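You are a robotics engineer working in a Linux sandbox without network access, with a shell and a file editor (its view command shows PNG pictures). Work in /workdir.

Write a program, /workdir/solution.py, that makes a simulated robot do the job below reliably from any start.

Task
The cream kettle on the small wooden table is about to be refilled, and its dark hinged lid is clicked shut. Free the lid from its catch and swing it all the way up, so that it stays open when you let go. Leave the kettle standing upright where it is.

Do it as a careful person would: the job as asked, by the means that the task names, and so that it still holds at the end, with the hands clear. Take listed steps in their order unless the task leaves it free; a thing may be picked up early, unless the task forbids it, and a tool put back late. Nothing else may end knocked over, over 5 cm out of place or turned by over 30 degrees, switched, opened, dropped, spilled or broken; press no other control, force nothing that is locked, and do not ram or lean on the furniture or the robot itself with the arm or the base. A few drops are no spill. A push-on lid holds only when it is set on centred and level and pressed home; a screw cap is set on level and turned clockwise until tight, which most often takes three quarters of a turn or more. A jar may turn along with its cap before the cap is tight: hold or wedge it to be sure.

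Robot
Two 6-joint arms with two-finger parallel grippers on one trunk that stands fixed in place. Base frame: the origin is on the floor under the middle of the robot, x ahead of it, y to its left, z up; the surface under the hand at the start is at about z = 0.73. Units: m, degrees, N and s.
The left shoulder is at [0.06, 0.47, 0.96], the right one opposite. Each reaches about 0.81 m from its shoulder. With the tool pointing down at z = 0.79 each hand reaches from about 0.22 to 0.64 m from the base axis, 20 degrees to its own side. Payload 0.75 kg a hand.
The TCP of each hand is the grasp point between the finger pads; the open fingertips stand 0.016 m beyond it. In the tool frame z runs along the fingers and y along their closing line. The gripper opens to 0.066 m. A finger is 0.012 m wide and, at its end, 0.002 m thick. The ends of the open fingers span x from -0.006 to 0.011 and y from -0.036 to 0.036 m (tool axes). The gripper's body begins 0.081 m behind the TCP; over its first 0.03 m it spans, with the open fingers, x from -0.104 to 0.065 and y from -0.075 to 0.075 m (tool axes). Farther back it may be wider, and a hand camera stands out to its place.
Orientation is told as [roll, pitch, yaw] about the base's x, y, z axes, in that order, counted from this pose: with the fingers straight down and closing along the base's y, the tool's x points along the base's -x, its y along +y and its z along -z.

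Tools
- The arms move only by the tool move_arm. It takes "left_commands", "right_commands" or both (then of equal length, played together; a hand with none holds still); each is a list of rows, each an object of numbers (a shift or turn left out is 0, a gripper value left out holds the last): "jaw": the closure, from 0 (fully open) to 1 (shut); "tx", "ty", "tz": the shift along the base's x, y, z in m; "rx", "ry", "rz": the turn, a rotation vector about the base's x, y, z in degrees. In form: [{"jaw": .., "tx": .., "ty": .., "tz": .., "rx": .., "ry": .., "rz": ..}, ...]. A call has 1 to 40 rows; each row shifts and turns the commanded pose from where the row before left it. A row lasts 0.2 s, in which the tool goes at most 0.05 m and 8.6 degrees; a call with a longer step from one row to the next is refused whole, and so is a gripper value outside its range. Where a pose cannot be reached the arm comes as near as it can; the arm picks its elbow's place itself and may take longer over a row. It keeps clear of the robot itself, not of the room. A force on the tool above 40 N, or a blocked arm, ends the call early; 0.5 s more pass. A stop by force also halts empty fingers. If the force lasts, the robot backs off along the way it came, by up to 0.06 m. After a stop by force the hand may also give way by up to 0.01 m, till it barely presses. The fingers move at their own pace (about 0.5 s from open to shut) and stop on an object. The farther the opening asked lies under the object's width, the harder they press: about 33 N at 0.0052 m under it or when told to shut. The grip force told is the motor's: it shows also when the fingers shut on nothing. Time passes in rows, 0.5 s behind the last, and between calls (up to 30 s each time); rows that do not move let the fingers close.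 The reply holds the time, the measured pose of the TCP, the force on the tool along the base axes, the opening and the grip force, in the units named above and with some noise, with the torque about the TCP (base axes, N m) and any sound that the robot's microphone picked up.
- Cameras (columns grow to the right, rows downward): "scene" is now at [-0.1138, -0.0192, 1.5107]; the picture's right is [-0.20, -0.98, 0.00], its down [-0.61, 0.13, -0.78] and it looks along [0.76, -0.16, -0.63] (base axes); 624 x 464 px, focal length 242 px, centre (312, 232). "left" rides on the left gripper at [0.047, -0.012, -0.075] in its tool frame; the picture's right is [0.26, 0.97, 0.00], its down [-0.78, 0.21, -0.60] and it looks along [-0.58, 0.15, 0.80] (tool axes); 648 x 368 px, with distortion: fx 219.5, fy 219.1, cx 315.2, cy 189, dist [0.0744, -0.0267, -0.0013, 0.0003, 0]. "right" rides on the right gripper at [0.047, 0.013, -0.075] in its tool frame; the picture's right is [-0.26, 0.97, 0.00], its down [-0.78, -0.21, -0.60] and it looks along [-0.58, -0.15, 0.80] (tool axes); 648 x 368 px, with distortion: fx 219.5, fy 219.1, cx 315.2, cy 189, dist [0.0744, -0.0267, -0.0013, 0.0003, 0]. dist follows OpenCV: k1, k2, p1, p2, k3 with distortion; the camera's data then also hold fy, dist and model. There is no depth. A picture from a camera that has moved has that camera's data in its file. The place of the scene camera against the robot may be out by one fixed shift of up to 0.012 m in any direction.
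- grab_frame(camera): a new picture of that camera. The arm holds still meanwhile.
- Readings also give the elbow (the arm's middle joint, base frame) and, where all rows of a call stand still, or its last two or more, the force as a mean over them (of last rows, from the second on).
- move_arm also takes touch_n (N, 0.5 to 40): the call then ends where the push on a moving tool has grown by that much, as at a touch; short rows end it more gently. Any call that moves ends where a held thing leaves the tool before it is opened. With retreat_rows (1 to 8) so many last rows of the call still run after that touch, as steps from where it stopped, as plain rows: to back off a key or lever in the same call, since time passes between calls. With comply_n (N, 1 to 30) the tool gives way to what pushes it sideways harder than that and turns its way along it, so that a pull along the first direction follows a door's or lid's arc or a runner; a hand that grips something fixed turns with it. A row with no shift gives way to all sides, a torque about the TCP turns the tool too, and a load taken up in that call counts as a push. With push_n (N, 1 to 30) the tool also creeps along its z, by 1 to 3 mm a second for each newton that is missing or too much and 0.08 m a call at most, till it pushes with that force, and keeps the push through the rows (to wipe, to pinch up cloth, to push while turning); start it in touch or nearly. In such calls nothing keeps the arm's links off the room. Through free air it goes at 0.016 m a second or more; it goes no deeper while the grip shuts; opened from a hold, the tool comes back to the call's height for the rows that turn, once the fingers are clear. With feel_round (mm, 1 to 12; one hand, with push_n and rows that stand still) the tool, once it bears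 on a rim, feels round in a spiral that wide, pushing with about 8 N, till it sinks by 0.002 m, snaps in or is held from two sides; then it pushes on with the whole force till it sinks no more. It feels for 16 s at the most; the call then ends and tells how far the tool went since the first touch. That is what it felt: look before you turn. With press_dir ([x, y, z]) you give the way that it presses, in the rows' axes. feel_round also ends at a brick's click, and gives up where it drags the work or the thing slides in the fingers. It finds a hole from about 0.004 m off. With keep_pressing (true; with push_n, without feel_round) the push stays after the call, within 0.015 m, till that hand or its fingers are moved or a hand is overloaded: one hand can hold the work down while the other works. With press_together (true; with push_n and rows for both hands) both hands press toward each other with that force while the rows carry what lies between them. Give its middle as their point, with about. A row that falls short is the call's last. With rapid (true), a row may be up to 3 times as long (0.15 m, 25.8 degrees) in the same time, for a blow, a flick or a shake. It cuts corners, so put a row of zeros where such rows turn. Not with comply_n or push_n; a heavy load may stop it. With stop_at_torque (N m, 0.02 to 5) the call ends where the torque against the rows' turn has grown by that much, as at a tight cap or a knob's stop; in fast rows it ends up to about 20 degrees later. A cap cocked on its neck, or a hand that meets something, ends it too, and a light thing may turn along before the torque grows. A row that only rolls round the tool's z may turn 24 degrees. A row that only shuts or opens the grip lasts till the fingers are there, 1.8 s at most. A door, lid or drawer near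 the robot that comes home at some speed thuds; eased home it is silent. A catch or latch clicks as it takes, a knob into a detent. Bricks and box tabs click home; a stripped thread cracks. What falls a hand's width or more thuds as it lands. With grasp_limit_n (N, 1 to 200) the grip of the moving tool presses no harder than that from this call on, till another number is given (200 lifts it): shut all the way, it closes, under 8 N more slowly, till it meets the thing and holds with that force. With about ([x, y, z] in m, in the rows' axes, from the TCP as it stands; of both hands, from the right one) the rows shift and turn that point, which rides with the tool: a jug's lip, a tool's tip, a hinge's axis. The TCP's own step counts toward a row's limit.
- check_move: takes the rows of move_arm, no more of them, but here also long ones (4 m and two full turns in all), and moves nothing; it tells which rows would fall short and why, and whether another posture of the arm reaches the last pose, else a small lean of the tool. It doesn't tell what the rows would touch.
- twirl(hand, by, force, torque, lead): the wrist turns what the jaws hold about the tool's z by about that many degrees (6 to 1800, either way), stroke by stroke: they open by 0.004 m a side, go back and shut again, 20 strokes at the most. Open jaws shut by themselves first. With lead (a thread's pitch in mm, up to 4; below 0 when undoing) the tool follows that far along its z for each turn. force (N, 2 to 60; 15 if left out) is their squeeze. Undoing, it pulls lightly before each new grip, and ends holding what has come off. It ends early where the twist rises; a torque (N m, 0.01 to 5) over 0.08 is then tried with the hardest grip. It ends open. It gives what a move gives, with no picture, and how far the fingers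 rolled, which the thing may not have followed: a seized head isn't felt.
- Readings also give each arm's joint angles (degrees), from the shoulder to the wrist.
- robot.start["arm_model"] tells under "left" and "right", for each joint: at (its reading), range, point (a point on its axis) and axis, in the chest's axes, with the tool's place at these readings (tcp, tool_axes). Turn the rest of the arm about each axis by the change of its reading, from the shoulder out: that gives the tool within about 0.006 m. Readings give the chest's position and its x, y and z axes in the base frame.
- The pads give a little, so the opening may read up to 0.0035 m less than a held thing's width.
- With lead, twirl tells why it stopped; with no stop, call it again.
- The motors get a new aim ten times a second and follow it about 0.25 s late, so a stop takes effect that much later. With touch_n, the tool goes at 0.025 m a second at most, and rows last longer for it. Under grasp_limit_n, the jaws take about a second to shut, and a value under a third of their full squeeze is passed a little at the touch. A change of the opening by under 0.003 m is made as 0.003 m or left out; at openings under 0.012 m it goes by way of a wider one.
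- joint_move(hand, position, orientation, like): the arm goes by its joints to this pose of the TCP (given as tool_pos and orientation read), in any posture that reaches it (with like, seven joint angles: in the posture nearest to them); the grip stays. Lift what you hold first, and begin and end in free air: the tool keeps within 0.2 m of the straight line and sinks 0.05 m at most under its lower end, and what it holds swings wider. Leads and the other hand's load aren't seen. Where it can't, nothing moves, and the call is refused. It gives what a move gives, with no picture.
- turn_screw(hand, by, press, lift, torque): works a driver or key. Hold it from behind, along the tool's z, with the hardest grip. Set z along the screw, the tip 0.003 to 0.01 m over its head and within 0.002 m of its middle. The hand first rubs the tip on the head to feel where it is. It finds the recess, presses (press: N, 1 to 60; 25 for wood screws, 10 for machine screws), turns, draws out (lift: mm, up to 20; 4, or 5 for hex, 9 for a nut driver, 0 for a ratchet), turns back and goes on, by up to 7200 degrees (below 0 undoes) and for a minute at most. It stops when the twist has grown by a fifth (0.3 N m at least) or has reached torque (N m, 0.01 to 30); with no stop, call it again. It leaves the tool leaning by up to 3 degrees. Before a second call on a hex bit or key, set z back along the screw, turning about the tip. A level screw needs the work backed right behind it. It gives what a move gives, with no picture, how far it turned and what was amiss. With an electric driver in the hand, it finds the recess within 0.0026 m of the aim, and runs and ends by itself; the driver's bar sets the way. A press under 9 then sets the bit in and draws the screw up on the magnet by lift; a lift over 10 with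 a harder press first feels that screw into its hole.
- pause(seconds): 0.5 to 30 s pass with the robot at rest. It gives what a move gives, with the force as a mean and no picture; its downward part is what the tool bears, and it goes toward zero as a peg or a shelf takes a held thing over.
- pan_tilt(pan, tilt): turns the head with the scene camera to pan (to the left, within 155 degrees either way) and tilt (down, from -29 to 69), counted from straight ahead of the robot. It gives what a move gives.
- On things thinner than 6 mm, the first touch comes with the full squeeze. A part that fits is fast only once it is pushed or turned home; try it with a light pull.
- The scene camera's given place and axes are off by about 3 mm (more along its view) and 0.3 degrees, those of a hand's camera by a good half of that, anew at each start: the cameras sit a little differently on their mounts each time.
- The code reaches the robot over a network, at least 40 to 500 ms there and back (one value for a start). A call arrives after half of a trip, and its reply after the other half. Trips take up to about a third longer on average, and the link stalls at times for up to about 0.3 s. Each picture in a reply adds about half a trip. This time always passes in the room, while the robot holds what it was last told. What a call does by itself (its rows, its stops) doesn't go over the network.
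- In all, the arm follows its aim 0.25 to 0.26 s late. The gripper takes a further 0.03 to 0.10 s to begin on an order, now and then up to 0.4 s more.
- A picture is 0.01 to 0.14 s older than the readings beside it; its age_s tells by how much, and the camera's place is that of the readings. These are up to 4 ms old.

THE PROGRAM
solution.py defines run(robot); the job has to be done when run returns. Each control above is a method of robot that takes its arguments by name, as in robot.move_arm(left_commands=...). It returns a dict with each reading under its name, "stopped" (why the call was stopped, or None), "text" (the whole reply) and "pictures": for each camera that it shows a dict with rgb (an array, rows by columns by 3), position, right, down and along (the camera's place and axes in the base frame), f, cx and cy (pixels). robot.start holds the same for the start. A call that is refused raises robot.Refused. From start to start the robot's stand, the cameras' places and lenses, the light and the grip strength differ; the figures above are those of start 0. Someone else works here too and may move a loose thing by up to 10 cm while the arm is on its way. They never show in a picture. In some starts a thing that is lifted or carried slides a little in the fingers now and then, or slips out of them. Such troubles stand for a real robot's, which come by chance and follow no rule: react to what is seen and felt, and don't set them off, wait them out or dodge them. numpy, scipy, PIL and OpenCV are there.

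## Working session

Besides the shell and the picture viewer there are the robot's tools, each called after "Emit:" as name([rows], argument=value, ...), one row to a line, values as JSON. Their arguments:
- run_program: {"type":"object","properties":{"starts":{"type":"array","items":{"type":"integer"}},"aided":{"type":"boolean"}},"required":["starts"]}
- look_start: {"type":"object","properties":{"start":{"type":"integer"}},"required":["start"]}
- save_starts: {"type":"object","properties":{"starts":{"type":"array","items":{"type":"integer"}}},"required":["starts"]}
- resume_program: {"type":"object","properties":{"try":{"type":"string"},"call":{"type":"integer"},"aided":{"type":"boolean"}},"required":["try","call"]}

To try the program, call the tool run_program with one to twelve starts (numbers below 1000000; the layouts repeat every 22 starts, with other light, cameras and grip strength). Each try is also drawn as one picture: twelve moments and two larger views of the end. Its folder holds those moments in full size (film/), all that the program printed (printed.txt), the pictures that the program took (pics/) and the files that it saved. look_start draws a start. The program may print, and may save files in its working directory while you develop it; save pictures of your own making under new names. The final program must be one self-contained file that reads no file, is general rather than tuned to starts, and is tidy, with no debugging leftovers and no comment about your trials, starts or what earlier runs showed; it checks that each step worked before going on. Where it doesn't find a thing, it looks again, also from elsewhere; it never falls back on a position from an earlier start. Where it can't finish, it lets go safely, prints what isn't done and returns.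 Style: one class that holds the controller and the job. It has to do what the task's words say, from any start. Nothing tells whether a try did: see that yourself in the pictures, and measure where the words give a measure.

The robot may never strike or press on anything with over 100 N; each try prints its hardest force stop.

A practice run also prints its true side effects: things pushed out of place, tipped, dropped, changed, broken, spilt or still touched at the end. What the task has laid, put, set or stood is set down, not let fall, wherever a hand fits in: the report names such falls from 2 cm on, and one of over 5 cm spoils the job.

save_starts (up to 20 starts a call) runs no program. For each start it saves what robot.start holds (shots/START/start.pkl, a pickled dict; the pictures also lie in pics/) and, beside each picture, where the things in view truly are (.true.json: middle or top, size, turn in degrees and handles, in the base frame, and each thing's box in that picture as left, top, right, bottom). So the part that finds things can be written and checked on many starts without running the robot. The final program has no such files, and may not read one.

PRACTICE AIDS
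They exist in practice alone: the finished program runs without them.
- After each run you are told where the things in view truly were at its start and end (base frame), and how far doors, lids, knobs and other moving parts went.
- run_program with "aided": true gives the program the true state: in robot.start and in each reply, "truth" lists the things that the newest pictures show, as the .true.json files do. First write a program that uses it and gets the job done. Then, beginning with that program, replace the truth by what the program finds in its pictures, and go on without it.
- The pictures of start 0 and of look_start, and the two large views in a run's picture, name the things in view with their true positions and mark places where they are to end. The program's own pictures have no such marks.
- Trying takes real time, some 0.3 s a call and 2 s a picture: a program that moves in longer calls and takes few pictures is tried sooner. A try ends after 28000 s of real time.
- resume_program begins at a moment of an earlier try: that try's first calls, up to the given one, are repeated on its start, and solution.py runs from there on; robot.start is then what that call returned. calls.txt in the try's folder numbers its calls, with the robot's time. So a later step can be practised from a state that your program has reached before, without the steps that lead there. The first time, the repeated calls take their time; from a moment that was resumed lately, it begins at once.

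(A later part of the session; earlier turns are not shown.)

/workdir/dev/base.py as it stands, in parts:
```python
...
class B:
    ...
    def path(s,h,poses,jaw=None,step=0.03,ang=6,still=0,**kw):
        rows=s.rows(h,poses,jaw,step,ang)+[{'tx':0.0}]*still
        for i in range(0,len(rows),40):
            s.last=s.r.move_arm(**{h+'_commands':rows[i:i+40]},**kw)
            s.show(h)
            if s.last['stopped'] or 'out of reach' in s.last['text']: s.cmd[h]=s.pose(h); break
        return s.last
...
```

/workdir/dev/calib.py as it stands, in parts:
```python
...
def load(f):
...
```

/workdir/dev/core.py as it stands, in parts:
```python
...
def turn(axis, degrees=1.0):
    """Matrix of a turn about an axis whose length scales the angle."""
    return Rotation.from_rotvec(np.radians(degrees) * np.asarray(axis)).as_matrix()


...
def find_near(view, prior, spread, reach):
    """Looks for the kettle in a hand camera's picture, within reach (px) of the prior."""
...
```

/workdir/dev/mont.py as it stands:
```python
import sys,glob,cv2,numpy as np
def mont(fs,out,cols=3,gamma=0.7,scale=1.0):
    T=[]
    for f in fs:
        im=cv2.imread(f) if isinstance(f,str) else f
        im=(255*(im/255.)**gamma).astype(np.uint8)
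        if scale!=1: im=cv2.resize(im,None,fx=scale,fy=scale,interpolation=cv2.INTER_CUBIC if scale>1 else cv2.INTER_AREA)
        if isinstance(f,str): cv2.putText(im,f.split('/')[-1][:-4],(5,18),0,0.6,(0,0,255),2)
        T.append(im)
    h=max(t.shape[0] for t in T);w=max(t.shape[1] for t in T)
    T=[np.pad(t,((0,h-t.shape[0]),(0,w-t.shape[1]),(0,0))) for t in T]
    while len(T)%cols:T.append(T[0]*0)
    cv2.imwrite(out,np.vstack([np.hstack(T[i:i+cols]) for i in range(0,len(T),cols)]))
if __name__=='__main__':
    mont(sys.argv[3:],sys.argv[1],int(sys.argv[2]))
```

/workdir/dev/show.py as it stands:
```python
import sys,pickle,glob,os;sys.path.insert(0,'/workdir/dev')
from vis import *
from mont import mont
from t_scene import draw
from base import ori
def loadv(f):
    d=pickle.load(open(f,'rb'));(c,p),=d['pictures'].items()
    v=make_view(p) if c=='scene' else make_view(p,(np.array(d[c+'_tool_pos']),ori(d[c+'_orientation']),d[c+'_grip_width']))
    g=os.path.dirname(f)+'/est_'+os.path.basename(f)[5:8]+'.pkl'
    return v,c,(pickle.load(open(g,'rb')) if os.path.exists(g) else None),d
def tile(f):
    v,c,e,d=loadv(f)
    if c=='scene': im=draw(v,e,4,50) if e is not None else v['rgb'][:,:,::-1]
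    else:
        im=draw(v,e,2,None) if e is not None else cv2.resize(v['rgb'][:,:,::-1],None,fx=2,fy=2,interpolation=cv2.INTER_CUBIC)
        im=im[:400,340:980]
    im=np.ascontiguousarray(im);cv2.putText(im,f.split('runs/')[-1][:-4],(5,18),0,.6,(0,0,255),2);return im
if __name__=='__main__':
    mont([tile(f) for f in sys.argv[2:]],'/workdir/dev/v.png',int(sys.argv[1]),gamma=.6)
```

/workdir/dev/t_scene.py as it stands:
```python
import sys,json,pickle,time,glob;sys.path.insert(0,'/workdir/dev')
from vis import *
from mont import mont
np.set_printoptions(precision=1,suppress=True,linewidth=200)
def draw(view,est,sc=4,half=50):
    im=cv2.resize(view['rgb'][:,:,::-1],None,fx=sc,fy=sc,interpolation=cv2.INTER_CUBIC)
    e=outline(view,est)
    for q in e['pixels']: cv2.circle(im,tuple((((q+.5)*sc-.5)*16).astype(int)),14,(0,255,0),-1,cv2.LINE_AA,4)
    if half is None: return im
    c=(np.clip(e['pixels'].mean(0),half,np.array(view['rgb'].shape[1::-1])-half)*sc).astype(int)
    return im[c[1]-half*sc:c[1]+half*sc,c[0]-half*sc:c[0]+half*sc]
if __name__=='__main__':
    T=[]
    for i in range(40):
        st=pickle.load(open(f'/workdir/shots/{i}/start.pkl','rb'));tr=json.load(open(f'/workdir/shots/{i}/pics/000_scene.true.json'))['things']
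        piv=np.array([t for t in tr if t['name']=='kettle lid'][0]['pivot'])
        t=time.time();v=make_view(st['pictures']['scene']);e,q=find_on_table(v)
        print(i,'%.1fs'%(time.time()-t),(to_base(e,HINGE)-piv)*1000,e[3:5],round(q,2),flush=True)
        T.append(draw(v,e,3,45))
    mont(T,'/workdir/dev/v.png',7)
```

```bash
cd /workdir && python3 dev/show.py 3 runs/009_start[012]/snap_007_right.pkl $(for d in runs/009_start1 runs/010_start[345678]; do ls $d/snap_*_right.pkl | sed -n 2p; done); for d in runs/009_start* runs/010_start*; do echo $d $(ls $d | grep snap); done
```

```text
runs/009_start0 snap_003_scene.pkl snap_005_right.pkl snap_007_right.pkl snap_009_left.pkl snap_011_left.pkl snap_025_scene.pkl snap_027_right.pkl snap_029_right.pkl snap_031_left.pkl snap_033_left.pkl snap_035_left.pkl snap_043_left.pkl snap_055_right.pkl snap_076_left.pkl snap_084_scene.pkl
runs/009_start1 snap_003_scene.pkl snap_005_right.pkl snap_007_right.pkl snap_009_left.pkl snap_012_left.pkl snap_015_left.pkl snap_019_left.pkl snap_030_right.pkl snap_050_left.pkl snap_058_scene.pkl
runs/009_start2 snap_003_scene.pkl snap_005_right.pkl snap_007_right.pkl snap_009_left.pkl snap_012_left.pkl snap_014_left.pkl snap_022_left.pkl snap_034_right.pkl snap_051_left.pkl snap_059_scene.pkl
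runs/010_start3 snap_003_scene.pkl snap_005_right.pkl snap_008_left.pkl snap_010_left.pkl snap_012_left.pkl snap_016_left.pkl snap_017_scene.pkl snap_029_right.pkl snap_057_scene.pkl
runs/010_start4 snap_003_scene.pkl snap_005_right.pkl snap_008_left.pkl snap_010_left.pkl snap_012_left.pkl snap_016_left.pkl snap_017_scene.pkl snap_028_right.pkl snap_052_scene.pkl
runs/010_start5 snap_003_scene.pkl snap_005_right.pkl snap_008_left.pkl snap_011_left.pkl snap_013_left.pkl snap_017_left.pkl snap_018_scene.pkl snap_028_right.pkl snap_053_scene.pkl
runs/010_start6 snap_003_scene.pkl snap_005_right.pkl snap_008_left.pkl snap_010_left.pkl snap_012_left.pkl snap_016_left.pkl snap_017_scene.pkl snap_025_right.pkl snap_045_scene.pkl snap_047_right.pkl snap_050_left.pkl snap_052_left.pkl snap_054_left.pkl snap_058_left.pkl snap_059_scene.pkl snap_068_right.pkl snap_089_scene.pkl snap_091_right.pkl snap_094_left.pkl snap_096_left.pkl snap_098_left.pkl snap_102_left.pkl snap_103_scene.pkl snap_113_right.pkl snap_134_scene.pkl snap_136_right.pkl snap_137_right.pkl snap_140_left.pkl snap_141_left.pkl snap_147_scene.pkl snap_151_scene.pkl
runs/010_start7 snap_003_scene.pkl snap_005_right.pkl snap_008_left.pkl snap_010_left.pkl snap_012_left.pkl snap_016_left.pkl snap_017_scene.pkl snap_030_right.pkl snap_057_scene.pkl
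runs/010_start8 snap_003_scene.pkl snap_005_right.pkl snap_008_left.pkl snap_010_left.pkl snap_012_left.pkl snap_016_left.pkl snap_017_scene.pkl snap_029_right.pkl snap_056_scene.pkl
```

```bash
cd /workdir && python3 dev/show.py 3 runs/009_start[012]/snap_007_right.pkl runs/010_start3/snap_029_right.pkl runs/010_start4/snap_028_right.pkl runs/010_start5/snap_028_right.pkl runs/010_start6/snap_025_right.pkl runs/010_start7/snap_030_right.pkl runs/010_start8/snap_029_right.pkl
```

```text
(no output)
```

View /workdir/dev/v.png

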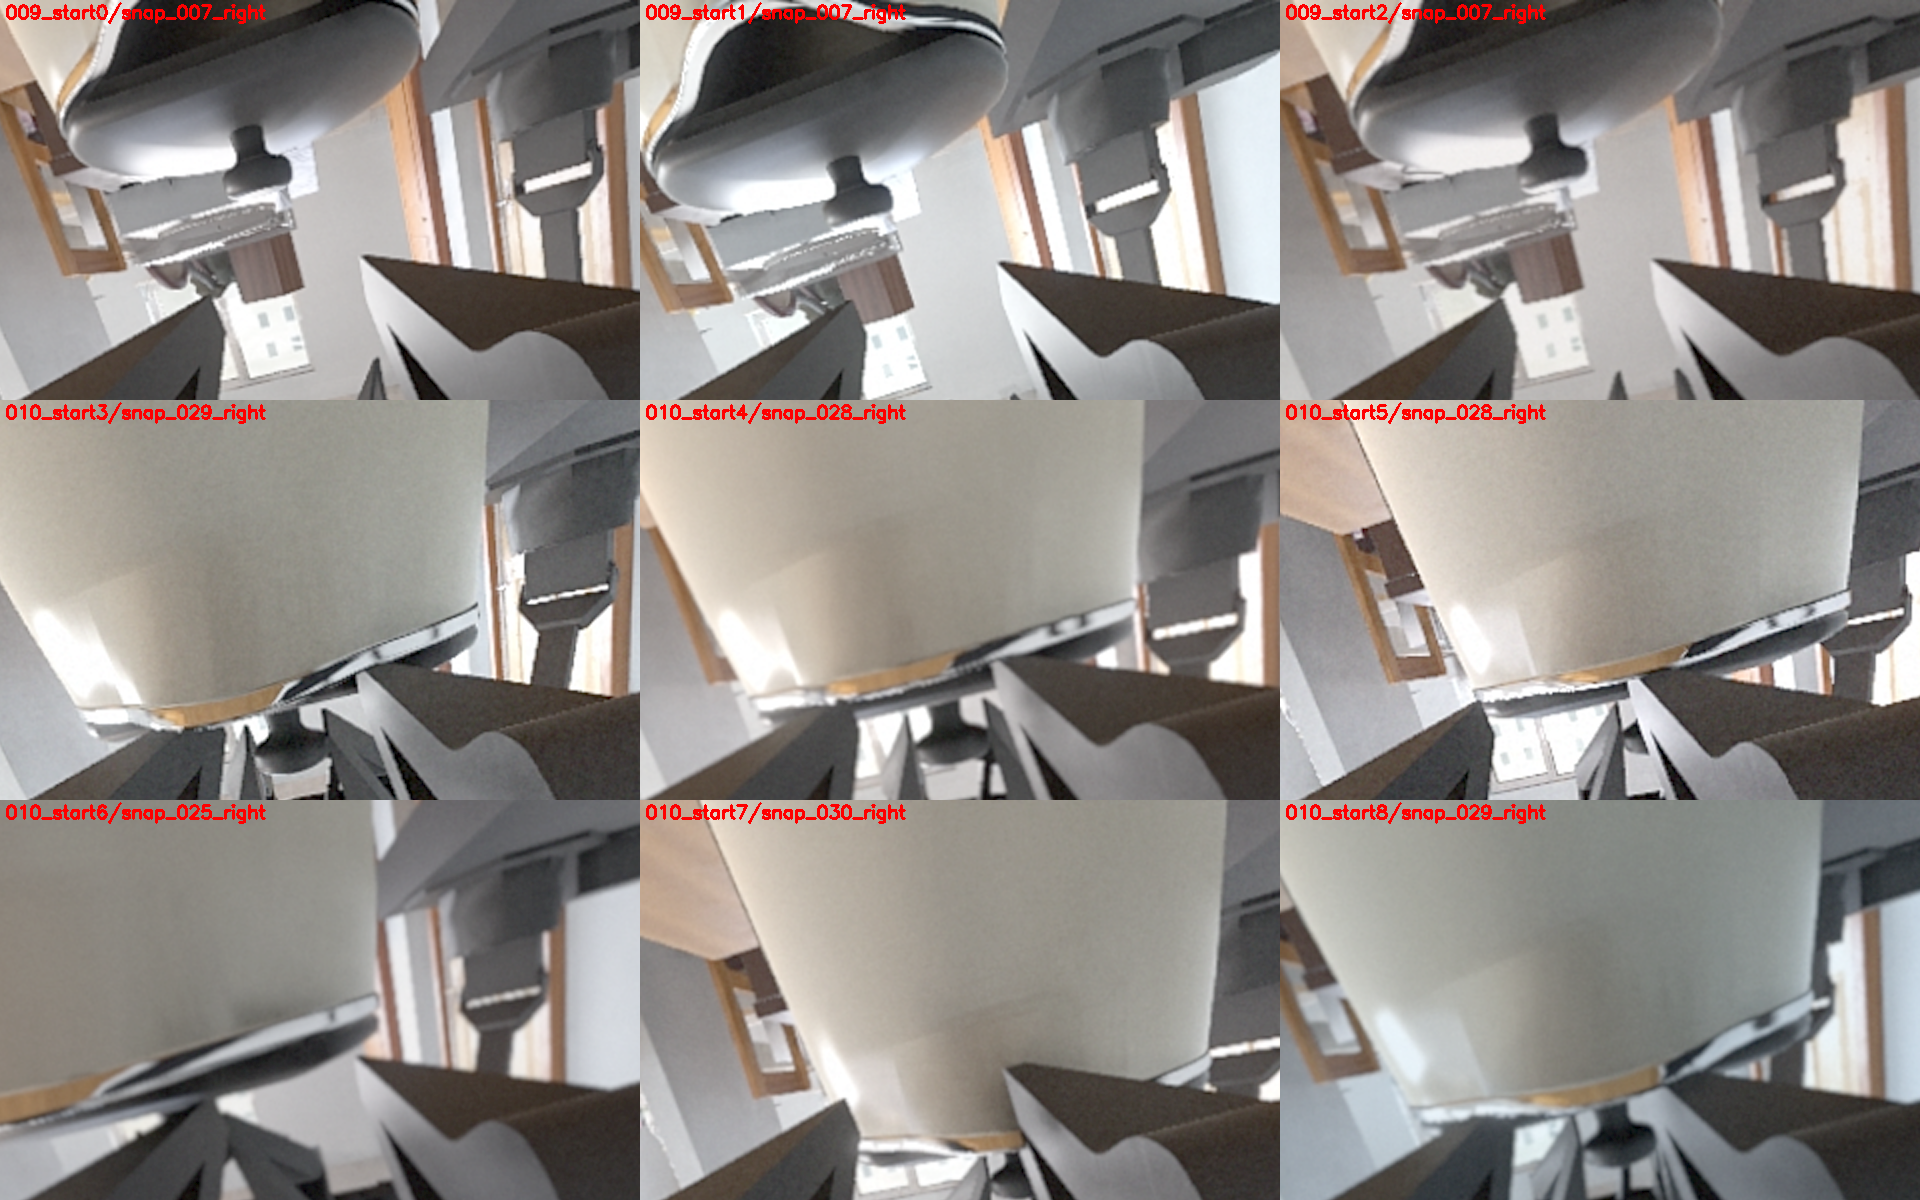

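```bash
cd /workdir && cat > dev/t_hold.py <<'EOF'
import sys,pickle,glob,os;sys.path.insert(0,'/workdir/dev')
from show import *
np.set_printoptions(precision=1,suppress=True,linewidth=200)
fs=sys.argv[1:]
tiles=[]
for f in fs:
    v,c,e,d=loadv(f)
    pri=pickle.load(open(os.path.dirname(f)+'/est_005.pkl','rb'))
    sp=np.array([.01,.01,.01,.2,.1,3,3,3])
    e,q=find_near(v,pri,sp,60)
    tcp=np.array(d['right_tool_pos'])
    loc=lambda e:(tcp-e[:3])@turn(Z,e[3])*1000
    print(f,'q %.2f'%q,'d',(e-pri)[:3]*1000,'skew',pri[5:],e[5:],'tcp',loc(pri),'->',loc(e))
    im=draw(v,e,2,None)[:500,200:1100]
    tiles.append(cv2.resize(im,None,fx=.7,fy=.7,interpolation=cv2.INTER_AREA))
mont(tiles,'/workdir/dev/v.png',3,gamma=.6)
EOF
python3 dev/t_hold.py runs/009_start[012]/snap_007_right.pkl runs/010_start3/snap_029_right.pkl runs/010_start4/snap_028_right.pkl runs/010_start5/snap_028_right.pkl runs/010_start6/snap_025_right.pkl runs/010_start7/snap_030_right.pkl runs/010_start8/snap_029_right.pkl
```

```text
runs/009_start0/snap_007_right.pkl q 0.64 d [ 2.6  8.3 10.4] skew [-1.1 -1.  -0.4] [ 7.6 -5.2  2.8] tcp [-84.6   2.2 266.2] -> [-93.    4.6 255.8]
runs/009_start1/snap_007_right.pkl q 0.61 d [13.2  3.9 17.4] skew [-1.1 -0.6 -4.4] [ 7.2 -1.3  0.3] tcp [-84.7   2.  268.7] -> [-88.7  15.1 251.3]
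runs/009_start2/snap_007_right.pkl q 0.68 d [-1.4 13.6 11.3] skew [ 0.1  0.2 -0.7] [11.1 -1.2  1.5] tcp [-86.9   0.6 265.2] -> [-100.5   -0.9  253.9]
runs/010_start3/snap_029_right.pkl q 0.72 d [ 12.  -10.2  -5.2] skew [-2.1 -0.5  2.3] [-4.  -0.1 -1. ] tcp [-64.8  -5.3 207.7] -> [-54.7   6.8 212.9]
runs/010_start4/snap_028_right.pkl q 0.62 d [ 3.4 -2.5 -4.2] skew [-0.  -2.2  1.1] [-4.4 -1.7  0.6] tcp [-62.1  -3.5 210.4] -> [-59.7  -0.1 214.6]
runs/010_start5/snap_028_right.pkl q 0.53 d [  8.6 -11.5  24.9] skew [ 3.7  2.4 -3.3] [-4.9 -1.4 -1.2] tcp [-62.   -0.7 211.7] -> [-50.5   8.  186.8]
runs/010_start6/snap_025_right.pkl q 0.41 d [33.7  4.5  1.7] skew [-6.2 -4.7  3.1] [-9.8 -1.9  1.7] tcp [-62.3  -5.2 223.1] -> [-67.6  28.5 221.3]
runs/010_start7/snap_030_right.pkl q 0.69 d [-8.1  8.2 -3.6] skew [ 3.4 -0.7 -0.7] [-2.4 -1.7 -5. ] tcp [-63.6  -6.6 200.8] -> [-71.7 -14.8 204.4]
runs/010_start8/snap_029_right.pkl q 0.76 d [-6.9 -3.8 -6.8] skew [ 0.4  3.7 -6.2] [-1.1  6.  -1.8] tcp [-61.9  -5.1 203.8] -> [-58.  -12.  210.5]
```

View /workdir/dev/v.png

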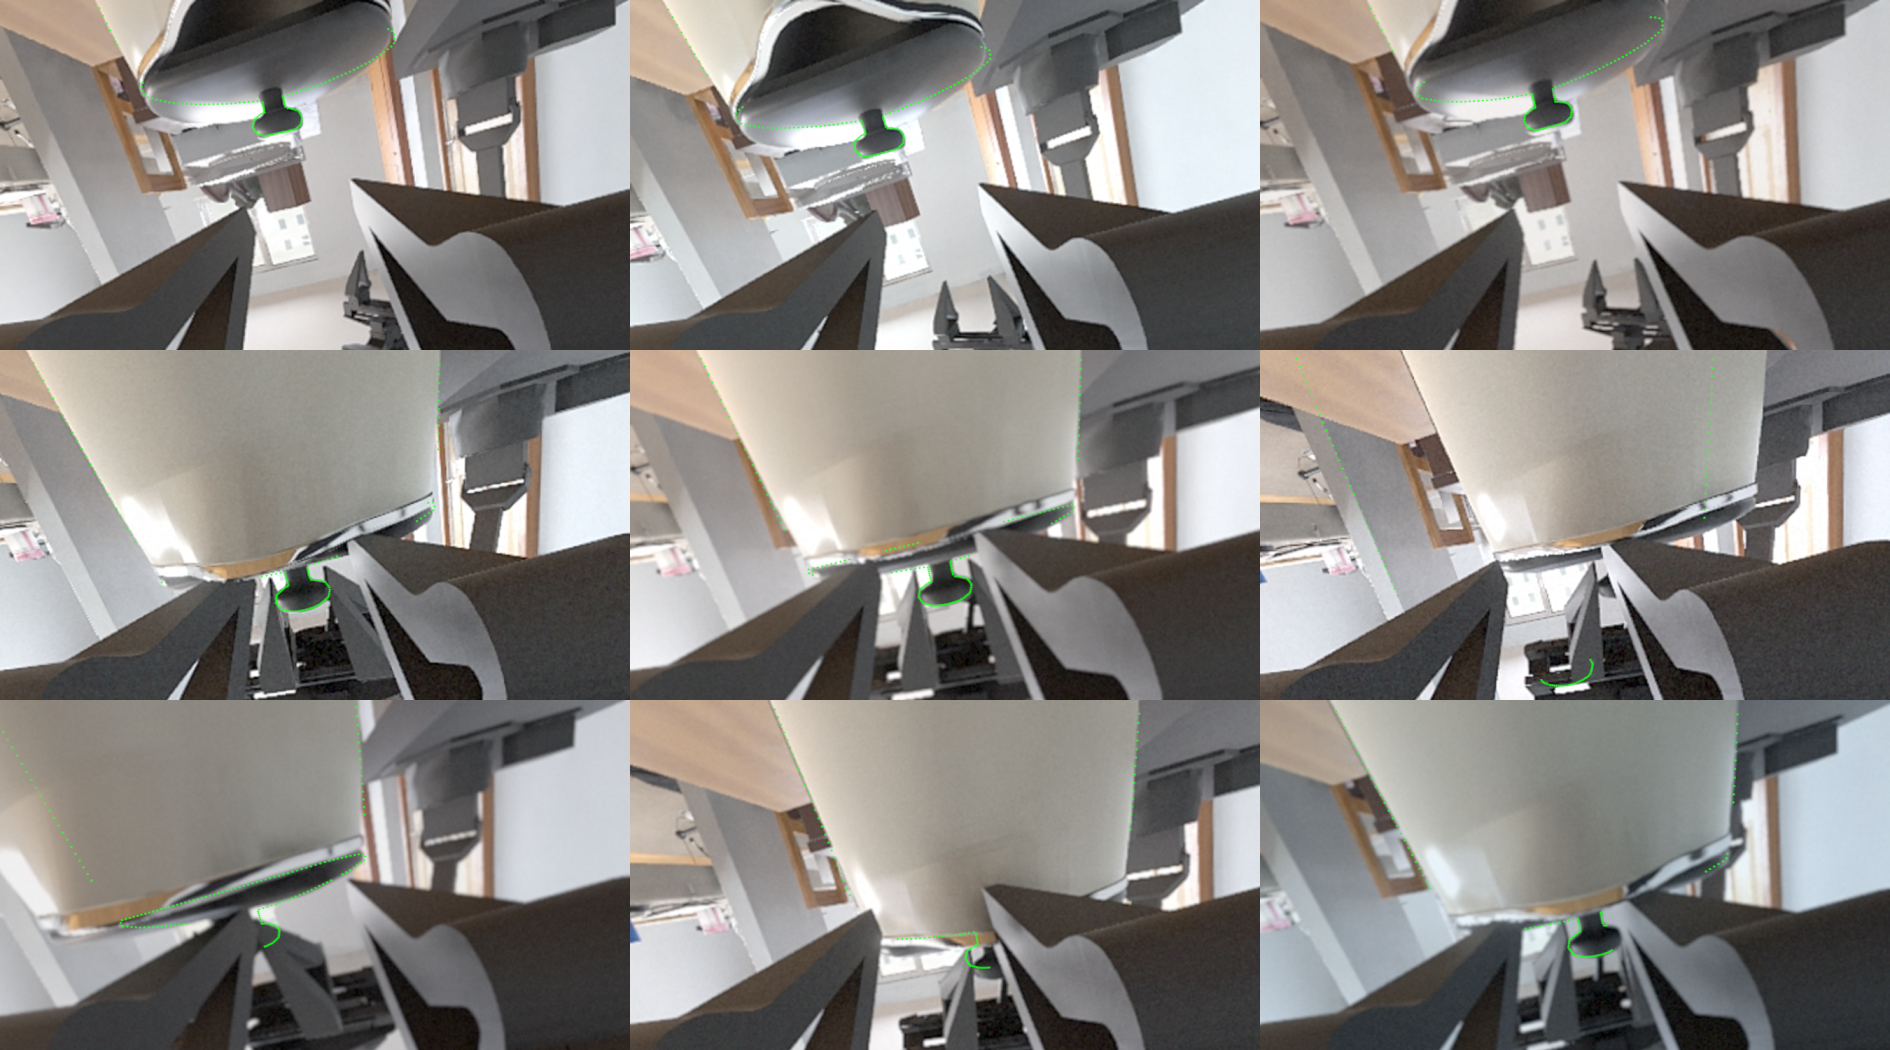

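```bash
cd /workdir && cat dev/kin.py dev/t_reach.py; python3 -c "
import pickle,glob
d=pickle.load(open(sorted(glob.glob('shots/0/start.pkl'))[0],'rb'))
for j in d['arm_model']['right']['joints'] if 'joints' in d['arm_model']['right'] else [d['arm_model']['right']]: print(j)
d=pickle.load(open('runs/010_start6/snap_025_right.pkl','rb'));print(d['right_joint angles'],d['left_joint angles'])
d=pickle.load(open('runs/010_start6/snap_005_right.pkl','rb'));print(d['right_joint angles'],d['left_joint angles'])
"
```

```text
import numpy as np,pickle
from scipy.spatial.transform import Rotation as Rot
from scipy.optimize import least_squares
st=pickle.load(open('/workdir/shots/0/start.pkl','rb'))
AM=st['arm_model']; CH=np.array([0,0,0.96])
R0=np.diag([-1.,1,-1])
def ori(r): return Rot.from_euler('xyz',r,degrees=True).as_matrix()@R0
def rpy(R): return Rot.from_matrix(R@R0).as_euler('xyz',degrees=True)
def fk(h,q):
    m=AM[h]; R=np.eye(3); t=np.zeros(3); pts=[]
    for i in range(7):
        if i==2: continue
        a=np.array(m['axis'][i]); p=np.array(m['point'][i])
        pts.append(R@p+t+CH)
        Ri=Rot.from_rotvec(a/np.linalg.norm(a)*np.radians(q[i]-m['at'][i])).as_matrix()
        t=t+R@(p-Ri@p); R=R@Ri
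    return R@np.array(m['tcp'])+t+CH, R@np.array(m['tool_axes']).T, pts
def ik(h,p,R,q0=None):
    m=AM[h]; idx=[0,1,3,4,5,6]
    q=np.array(m['at'] if q0 is None else q0,float)
    lo=np.array([m['range'][i][0] for i in idx]);hi=np.array([m['range'][i][1] for i in idx])
    def f(x):
        q[idx]=x; a,b,_=fk(h,q)
        return np.r_[(a-p)*1000,Rot.from_matrix(b@R.T).as_rotvec()*200]
    r=least_squares(f,np.clip(q[idx],lo+.1,hi-.1),bounds=(lo,hi))
    q[idx]=r.x
    return q.copy(),np.linalg.norm(r.fun)
def rot(ax,d): return Rot.from_rotvec(np.array(ax,float)/np.linalg.norm(ax)*np.radians(d)).as_matrix()
if __name__=='__main__':
    np.set_printoptions(precision=1,suppress=True)
    for piv in ([.389,.027,.929],[.339,.077,.929]):
      for h,yaw in (('left',-90),('right',90)):
        for t0,t1 in ((0,82),(20,82),(30,60),(-30,0),(-45,-20)):
            q=None;out=[]
            for a in (0,20,41,60,82):
                p=np.array(piv)+rot([-1,0,0],a)@np.array([0,-.075,.033])
                R=rot([-1,0,0],t0+(t1-t0)*a/82)@ori([0,0,yaw])
                q,e=ik(h,p,R,q);out.append(round(e,1))
                if a==0:qs=q
            print(piv,h,t0,t1,np.array(out),qs,q)
def jac(h,q):
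    m=AM[h]; R=np.eye(3); t=np.zeros(3); A=[];P=[]
    for i in range(7):
        if i==2: continue
        a=np.array(m['axis'][i]); p=np.array(m['point'][i])
        P.append(R@p+t); A.append(R@a)
        Ri=Rot.from_rotvec(a/np.linalg.norm(a)*np.radians(q[i]-m['at'][i])).as_matrix()
        t=t+R@(p-Ri@p); R=R@Ri
    x=R@np.array(m['tcp'])+t
    return np.array([np.r_[np.cross(a,x-p),a] for a,p in zip(A,P)]).T
import sys;sys.path.insert(0,'/workdir/dev')
from core import *
import kin
np.set_printoptions(precision=0,suppress=True,linewidth=200)
K=KettleOpener
def chain(h,poses):
    q=None;worst=0;minw=999;p0,R0=poses[0]
    for p,R in poses:
        w=Rotation.from_matrix(R@R0.T).as_rotvec()
        for s in np.linspace(0,1,5)[1:]:
            q,e=kin.ik(h,p0+(p-p0)*s,Rotation.from_rotvec(w*s).as_matrix()@R0,q);worst=max(worst,e);minw=min(minw,abs(q[5]))
        p0,R0=p,R
    return worst,minw
D=np.diag([-1.,1,-1])
for x in(.24,.29,.339,.389,.44,.49):
  out=[]
  for y in(-.135,-.085,-.035,.015,.065,.115):
    k=np.array([x,y,.73,90,0,0,0,0.])
    pl=(np.array([.32,.25,1.13]),turn(Z,-60)@D);pr=(np.array([.32,-.25,1.13]),turn(Z,60)@D)
    L=chain('left',[(np.array([.273,.1,1.11]),D),pl,K.knob_pose(k,0,.1),K.knob_pose(k,0),K.knob_pose(k,40),K.knob_pose(k,90),K.knob_pose(k,85,.08),pl])
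    R=chain('right',[(np.array([.273,-.1,1.11]),D),pr,K.spout_pose(k,*SPOUT_LOOK),K.spout_pose(k,*SPOUT_HOVER),K.spout_pose(k,SPOUT_REST[0]-.025*Z,70),K.spout_pose(k,SPOUT_REST[0]+[-.06,0,.07],70),pr])
    out.append('L%3.0f/%2.0f R%3.0f/%2.0f'%(*L,*R))
  print(x,' | '.join(out),flush=True)
{'at': [60.09, 16.07, 0.0, 58.27, 0.09, 106.26, 59.9], 'range': [[-175.0, 175.0], [-104.0, 70.0], [0.0, 0.0], [2.0, 178.0], [-175.0, 175.0], [-105.0, 126.0], [-175.0, 175.0]], 'point': [[0.06, -0.47, -0.0481], [0.06, -0.47, 0.0], [0.06, -0.47, 0.0], [0.1299, -0.3484, 0.2718], [0.226, -0.1815, 0.3258], [0.274, -0.098, 0.3528], [0.2733, -0.0989, 0.248]], 'axis': [[0.0, 0.0, 1.0], [-0.8668, 0.4987, 0.0], [0.0, 0.0, 0.0], [-0.8668, 0.4987, 0.0], [0.4802, 0.8346, 0.2699], [-0.867, 0.4983, 0.0015], [-0.0066, -0.0084, -0.9999]], 'slides': [False, False, False, False, False, False, False], 'tcp': [0.2728, -0.0997, 0.153], 'tool_axes': [[-1.0, -0.0029, 0.0058], [-0.0029, 1.0, -0.0083], [-0.0058, -0.0084, -0.9999]]}
[29.4, 20.8, 0.0, 116.1, 106.3, 59.7, -133.9] [49.7, 34.0, 0.0, 70.5, 35.0, 48.5, -62.3]
[44.1, 22.1, 0.0, 61.0, 14.9, 84.2, -44.0] [39.8, -1.0, 0.0, 78.4, 0.9, 104.2, -19.8]
```

View /workdir/runs/010_start6/film.png

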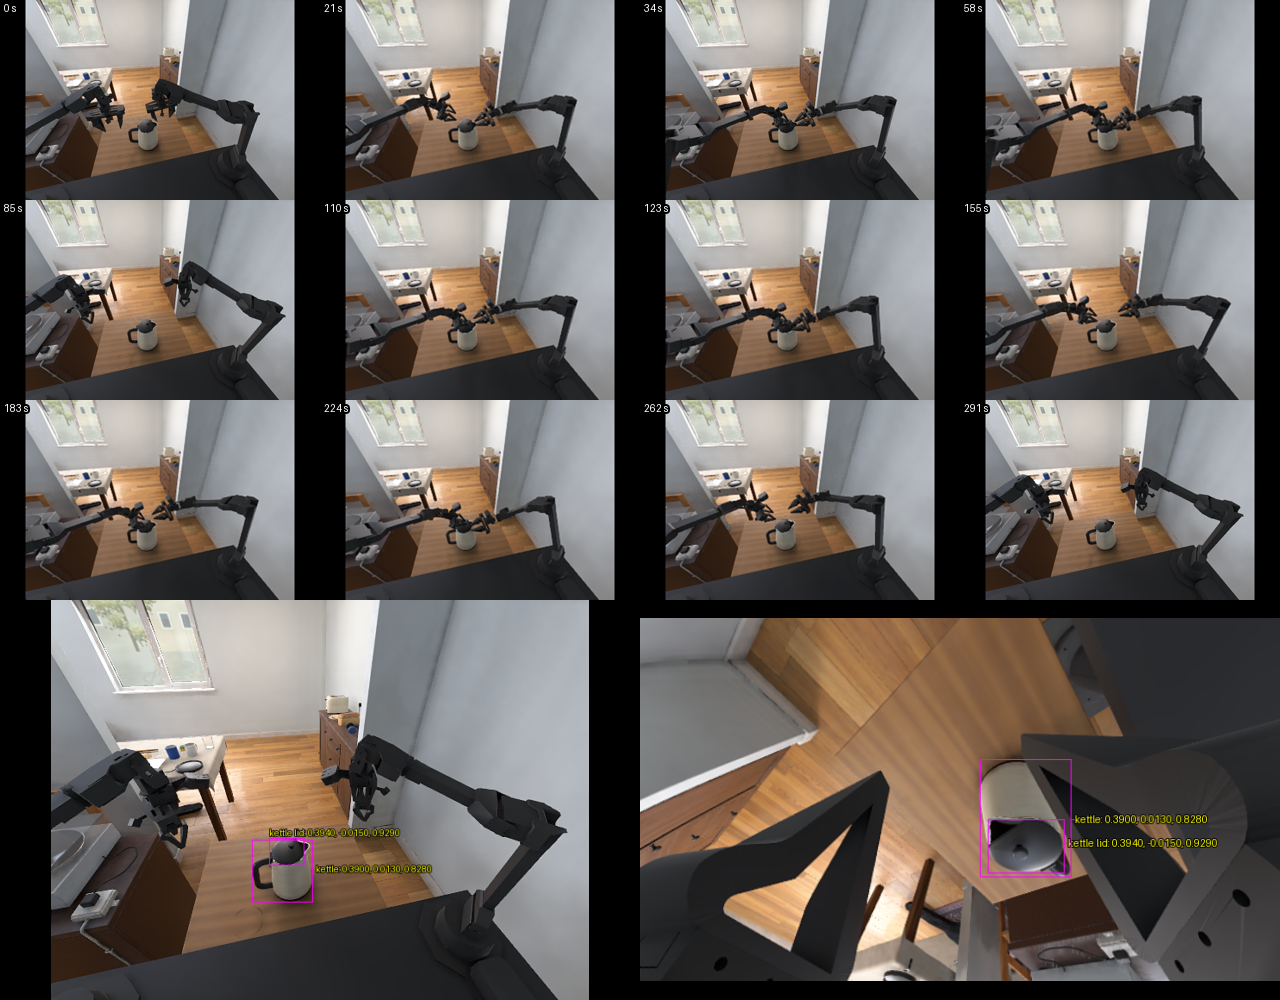

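```bash
cd /workdir && for s in 3 4 5 7 8; do echo == $s; awk '/-- hold_down/{p=1} /-- swing_open/{c=3} p{print} c&&!--c{exit}' runs/010_start$s/printed.txt | cut -c1-150 | awk 'NR>6'; done
```

```text
== 3
 23 r t38 [387.1 -94.3 942.8] lead [ 0.2  2.5 -4.9] F [2 0 5] w 0.033  | lid -0.0 k [0.389, -0.004, 0.828] 90.0 0  
 24 r t40 [388.  -95.1 939.7] lead [-0.7  3.3 -6.8] F [2 0 7] w 0.033  | lid -0.0 k [0.389, -0.004, 0.828] 90.0 0  
 25 r t41 [389.3 -94.9 939.5] lead [ -2.    3.1 -11.6] F [ 0 -4 11] w 0.0333  | lid -0.0 k [0.389, -0.004, 0.828] 90.0 0  
 26 r t43 [389.5 -94.9 939.3] lead [ -2.2   3.1 -16.4] F [-2 -8 16] w 0.0333  | lid -0.0 k [0.389, -0.004, 0.828] 90.0 0  
 27 r t44 [389.7 -94.9 939.1] lead [ -2.4   3.1 -21.2] F [ -5 -12  20] w 0.0333  | lid -0.0 k [0.389, -0.004, 0.828] 90.0 0  
 28 r t45 [389.9 -94.8 938.9] lead [ -2.6   3.  -26. ] F [ -7 -14  22] w 0.0333  | lid -0.0 k [0.389, -0.004, 0.828] 90.0 0  
-- free_catch
 30 l t47 [387.4 -45.2 958.1] lead [-0.9 -5.7  5.4] F [-8 12 -2] w 0.0227  | lid -0.0 k [0.389, -0.004, 0.828] 90.0 0  
 31 l t48 [387.6 -44.9 958.4] lead [-1.1 -5.2 10.1] F [-8  7 -6] w 0.0227  | lid 0.1 k [0.39, -0.003, 0.828] 90.0 0  
 32 l t50 [387.8 -44.  958.8] lead [-1.3 -5.4 14.7] F [-7  7 -9] w 0.0227  | lid 0.1 k [0.39, -0.003, 0.828] 90.0 0  
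 33 l t51 [387.2 -43.5 959.4] lead [-0.7 -5.1 19.1] F [ -6   6 -11] w 0.0227  | lid 0.2 k [0.389, -0.003, 0.828] 91.0 0  
 34 l t52 [387.1 -42.3 959.8] lead [-0.6 -5.6 23.7] F [ -8   8 -13] w 0.0227  | lid 0.3 k [0.389, -0.002, 0.828] 91.0 1  
 35 l t54 [386.5 -41.5 960.5] lead [ 0.  -5.6 28. ] F [ -8   7 -15] w 0.0227  | lid 0.5 k [0.389, -0.001, 0.829] 92.0 1  
 36 l t55 [385.9 -40.6 961.3] lead [ 0.7 -5.8 32.2] F [ -5   3 -16] w 0.0227  | lid 0.6 k [0.388, -0.001, 0.829] 92.0 1  
 37 l t56 [385.8 -39.7 961.9] lead [ 0.8 -5.9 36.6] F [ -4   3 -18] w 0.0225  | lid 0.9 k [0.388, 0.0, 0.829] 92.0 1  
 38 l t58 [390.3 -38.  970.1] lead [-3.7 -6.9 33.4] F [  2   0 -11] w 0.0227  | lid 8.8 k [0.39, 0.0, 0.828] 93.0 0  
-- swing_open
 39 l t60 [389.7 -26.9 981.8] lead [-3.5 -1.4 17.7] F [ 17 -16  -2] w 0.0227  | lid 20.9 k [0.39, 0.0, 0.828] 93.0 0  
 40 l t62 [389.2 -15.1 992.3] lead [-2.9 -0.7 17.5] F [ 14 -14  -4] w 0.0227  | lid 32.9 k [0.39, 0.0, 0.828] 93.0 0  
== 4
 23 r t42 [344.3 -53.8 946.4] lead [-0.1  2.6 -6.1] F [1 2 6] w 0.033  | lid -0.0 k [0.339, 0.046, 0.828] 90.0 0  
 24 r t43 [343.8 -53.4 945.3] lead [  0.4   2.2 -10. ] F [-1  0  8] w 0.033  | lid -0.0 k [0.339, 0.046, 0.828] 90.0 0  
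 25 r t45 [344.1 -52.8 945. ] lead [  0.1   1.6 -14.7] F [ 0 -1 12] w 0.0327  | lid -0.0 k [0.339, 0.046, 0.828] 90.0 0  
 26 r t46 [344.5 -52.8 944.9] lead [ -0.3   1.6 -19.6] F [-3 -5 16] w 0.0324  | lid -0.0 k [0.339, 0.046, 0.828] 90.0 0  
 27 r t48 [344.6 -52.7 944.7] lead [ -0.4   1.5 -24.4] F [-3 -7 19] w 0.0324  | lid -0.0 k [0.339, 0.046, 0.828] 90.0 0  
-- free_catch
 29 l t50 [334.6   2.2 949.5] lead [ 3.6 -3.4  6.3] F [-6  6 -3] w 0.0228  | lid -0.0 k [0.339, 0.046, 0.828] 90.0 0  
 30 l t51 [334.4   2.7 950. ] lead [ 3.8 -3.2 10.8] F [-6  4 -9] w 0.0228  | lid 0.1 k [0.339, 0.046, 0.828] 90.0 0  
 31 l t52 [334.4   3.1 950.2] lead [ 3.8 -2.8 15.6] F [ -4  -1 -11] w 0.0228  | lid 0.1 k [0.339, 0.046, 0.828] 90.0 0  
 32 l t54 [334.4   4.1 950.4] lead [ 3.8 -3.1 20.4] F [ -2  -5 -14] w 0.0228  | lid 0.2 k [0.339, 0.046, 0.828] 90.0 0  
 33 l t55 [334.1   5.1 950.9] lead [ 4.1 -3.3 24.9] F [ -2  -3 -17] w 0.0228  | lid 0.2 k [0.339, 0.047, 0.828] 91.0 1  
 34 l t57 [335.9   6.5 959.1] lead [ 2.3 -4.  21.7] F [  0  -2 -10] w 0.0225  | lid 7.5 k [0.339, 0.046, 0.828] 91.0 0  
-- swing_open
 35 l t59 [332.4  16.4 976.8] lead [ 4.3  1.2 11.2] F [ 2 -8 -4] w 0.0225  | lid 23.0 k [0.339, 0.046, 0.828] 91.0 0  
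 36 l t61 [331.4  26.8 987.1] lead [ 5.3  2.7 11.9] F [  7 -13  -2] w 0.0225  | lid 34.4 k [0.339, 0.046, 0.828] 91.0 0  
== 5
 24 r t47 [ 346.  -105.   933.2] lead [ -1.6   1.  -10.9] F [ 0 -2 11] w 0.0333  | lid -0.0 k [0.339, -0.005, 0.828] 91.0 0  
 25 r t49 [ 346.7 -104.2  933.4] lead [ -2.3   0.2 -16.1] F [-1 -2 15] w 0.0333  | lid -0.0 k [0.339, -0.005, 0.828] 91.0 0  
 26 r t51 [ 345.6 -102.2  932.5] lead [ -1.2  -1.8 -20.2] F [-2  0 19] w 0.0333  | lid -0.0 k [0.339, -0.005, 0.828] 91.0 0  
 27 r t52 [ 345.8 -102.1  932.7] lead [ -1.4  -1.9 -25.4] F [-6 -5 24] w 0.0337  | lid -0.0 k [0.339, -0.005, 0.828] 91.0 0  
-- free_catch
 29 l t54 [343.2 -45.7 960.7] lead [ 2.5 -1.8  6.5] F [-4  5 -2] w 0.0224  | lid -0.0 k [0.339, -0.005, 0.828] 91.0 0  
 30 l t56 [343.1 -45.5 960.8] lead [ 2.6 -1.3 11.4] F [-4  0 -6] w 0.0224  | lid 0.0 k [0.339, -0.005, 0.828] 91.0 0  
 31 l t58 [343.1 -45.3 961. ] lead [ 2.6 -0.7 16.2] F [ -4  -2 -10] w 0.0224  | lid 0.1 k [0.339, -0.005, 0.828] 91.0 0  
 32 l t59 [343.2 -44.5 961.2] lead [ 2.6 -0.8 21. ] F [ -2  -4 -12] w 0.0224  | lid 0.1 k [0.339, -0.005, 0.828] 91.0 0  
 33 l t61 [342.8 -44.  961.7] lead [ 3.  -0.5 25.5] F [ -2  -4 -15] w 0.0224  | lid 0.2 k [0.339, -0.004, 0.828] 92.0 0  
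 34 l t63 [343.4 -42.3 968.4] lead [ 2.4 -1.5 23.8] F [  1  -3 -10] w 0.0224  | lid 5.6 k [0.339, -0.004, 0.828] 92.0 0  
-- swing_open
 35 l t65 [344.6 -30.5 985.9] lead [ 0.  -0.  11.2] F [ 16 -21   0] w 0.0224  | lid 20.8 k [0.339, -0.004, 0.828] 92.0 0  
 36 l t67 [345.2 -18.8 997.4] lead [-0.5 -0.3 11.1] F [ 16 -17   0] w 0.0224  | lid 32.6 k [0.339, -0.004, 0.828] 92.0 0  
== 7
 23 r t44 [351.3 -55.  937.1] lead [ 0.3  3.8 -7.9] F [2 1 7] w 0.0328  | lid -0.0 k [0.339, 0.046, 0.828] 90.0 0  
 24 r t46 [351.8 -55.  934. ] lead [-0.2  3.8 -9.8] F [4 2 6] w 0.0328  | lid -0.0 k [0.339, 0.046, 0.828] 90.0 0  
 25 r t47 [352.6 -56.  928.9] lead [-1.   4.8 -9.7] F [ 2 -2  8] w 0.033  | lid -0.0 k [0.34, 0.046, 0.828] 90.0 0  
 26 r t49 [353.  -56.4 924.2] lead [ -1.4   5.2 -10. ] F [ 2 -3 10] w 0.033  | lid -0.0 k [0.34, 0.046, 0.828] 90.0 0  
 27 r t50 [353.4 -56.2 924.2] lead [ -1.8   5.  -15. ] F [ -2 -11  15] w 0.0336  | lid -0.0 k [0.34, 0.046, 0.828] 90.0 0  
 28 r t52 [353.5 -56.1 924.2] lead [ -1.9   4.9 -20. ] F [ -3 -13  19] w 0.0339  | lid -0.0 k [0.34, 0.046, 0.828] 90.0 0  
 29 r t53 [353.6 -55.8 924.3] lead [ -2.    4.6 -25.1] F [ -9 -18  22] w 0.0342  | lid -0.0 k [0.34, 0.046, 0.828] 90.0 0  
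-- free_catch
 31 l t55 [339.2   3.8 956.4] lead [ 1.4 -5.1  7.3] F [-4  6 -2] w 0.0227  | lid -0.0 k [0.34, 0.046, 0.828] 90.0 0  
 32 l t57 [339.5   4.5 956.5] lead [ 1.1 -5.  12.2] F [-3  3 -4] w 0.0227  | lid 0.0 k [0.34, 0.047, 0.828] 90.0 0  
 33 l t58 [339.5   5.  956.6] lead [ 1.1 -4.8 17.1] F [-4  2 -9] w 0.0227  | lid 0.1 k [0.34, 0.048, 0.828] 90.0 0  
 34 l t60 [339.5   6.1 956.8] lead [ 1.1 -5.1 21.9] F [ -6   3 -14] w 0.0227  | lid 0.1 k [0.34, 0.049, 0.828] 91.0 0  
 35 l t62 [339.    7.3 957.3] lead [ 1.6 -5.6 26.4] F [ -8   5 -17] w 0.0227  | lid 0.2 k [0.34, 0.05, 0.828] 91.0 0  
 36 l t63 [338.6   8.  957.7] lead [ 2.  -5.5 31. ] F [ -4   1 -19] w 0.0227  | lid 0.2 k [0.339, 0.051, 0.828] 91.0 0  
 37 l t65 [339.9   9.  963.1] lead [ 0.8 -5.8 30.6] F [ -1   3 -13] w 0.0227  | lid 4.6 k [0.34, 0.051, 0.828] 91.0 0  
-- swing_open
 38 l t67 [339.6  18.9 975.5] lead [-1.1 -2.2 17.9] F [ 14 -12  -4] w 0.0227  | lid 16.3 k [0.34, 0.051, 0.828] 91.0 0  
 39 l t69 [339.2  29.8 987.1] lead [-0.5 -1.2 17.3] F [ 11 -11  -5] w 0.0227  | lid 28.3 k [0.34, 0.051, 0.828] 91.0 0  
== 8
 23 r t50 [340.9 -92.9 939.4] lead [ 1.4  3.2 -5. ] F [-1  0  5] w 0.0329  | lid -0.0 k [0.339, -0.004, 0.828] 90.0 0  
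 24 r t52 [341.4 -92.4 935. ] lead [ 0.9  2.7 -5.6] F [2 2 5] w 0.0329  | lid -0.0 k [0.339, -0.004, 0.828] 90.0 0  
 25 r t53 [342.  -92.2 932.6] lead [ 0.3  2.5 -8.2] F [2 2 7] w 0.0329  | lid -0.0 k [0.339, -0.004, 0.828] 90.0 0  
 26 r t55 [342.1 -91.5 932.2] lead [  0.2   1.8 -12.8] F [ 0  0 11] w 0.0326  | lid -0.0 k [0.339, -0.004, 0.828] 90.0 0  
 27 r t57 [342.3 -91.5 931.8] lead [  0.    1.8 -17.4] F [ 0 -3 16] w 0.0322  | lid -0.0 k [0.339, -0.004, 0.828] 90.0 0  
 28 r t59 [342.4 -91.2 931.4] lead [ -0.1   1.5 -22. ] F [-3 -6 19] w 0.0318  | lid -0.0 k [0.339, -0.004, 0.828] 90.0 0  
-- free_catch
 30 l t61 [334.5 -42.1 946.4] lead [ 2.6 -5.8  5.8] F [-6  7 -3] w 0.0229  | lid -0.0 k [0.339, -0.004, 0.828] 90.0 0  
 31 l t63 [335.  -41.5 946.4] lead [ 2.1 -5.7 10.8] F [-7  8 -8] w 0.0229  | lid 0.0 k [0.339, -0.004, 0.828] 90.0 0  
 32 l t64 [334.9 -40.3 947.1] lead [ 2.2 -6.1 15.1] F [ -8   8 -11] w 0.0229  | lid 0.1 k [0.339, -0.003, 0.828] 90.0 0  
 33 l t66 [335.  -39.3 947.6] lead [ 2.1 -6.4 19.6] F [ -7   7 -13] w 0.0229  | lid 0.1 k [0.339, -0.003, 0.828] 90.0 1  
 34 l t68 [335.2 -38.5 947.9] lead [ 1.9 -6.4 24.3] F [ -8   7 -17] w 0.0229  | lid 0.2 k [0.339, -0.003, 0.828] 90.0 1  
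 35 l t70 [335.4 -37.4 948.5] lead [ 1.7 -6.8 28.7] F [ -4   3 -17] w 0.0229  | lid 0.4 k [0.339, -0.002, 0.829] 90.0 1  
 36 l t72 [335.1 -36.5 948.9] lead [ 2.1 -6.9 33.3] F [ -3   2 -19] w 0.0226  | lid 0.6 k [0.339, -0.002, 0.829] 90.0 1  
 37 l t73 [334.9 -35.8 949.8] lead [ 2.3 -6.9 37.4] F [ -4   2 -21] w 0.0226  | lid 0.8 k [0.339, -0.001, 0.829] 90.0 1  
 38 l t75 [336.4 -35.  952.4] lead [ 0.8 -6.9 39.8] F [  1  -3 -19] w 0.0226  | lid 3.2 k [0.339, -0.002, 0.829] 90.0 1  
-- swing_open
 39 l t78 [332.6 -26.5 973.6] lead [ 1.3 -1.5  9.4] F [ 16 -17   0] w 0.0226  | lid 23.9 k [0.34, -0.003, 0.828] 92.0 0  
 40 l t80 [330.5 -16.1 984.3] lead [ 3.6 -0.2  9.9] F [ 12 -16   0] w 0.0226  | lid 35.5 k [0.34, -0.003, 0.828] 92.0 0  
```

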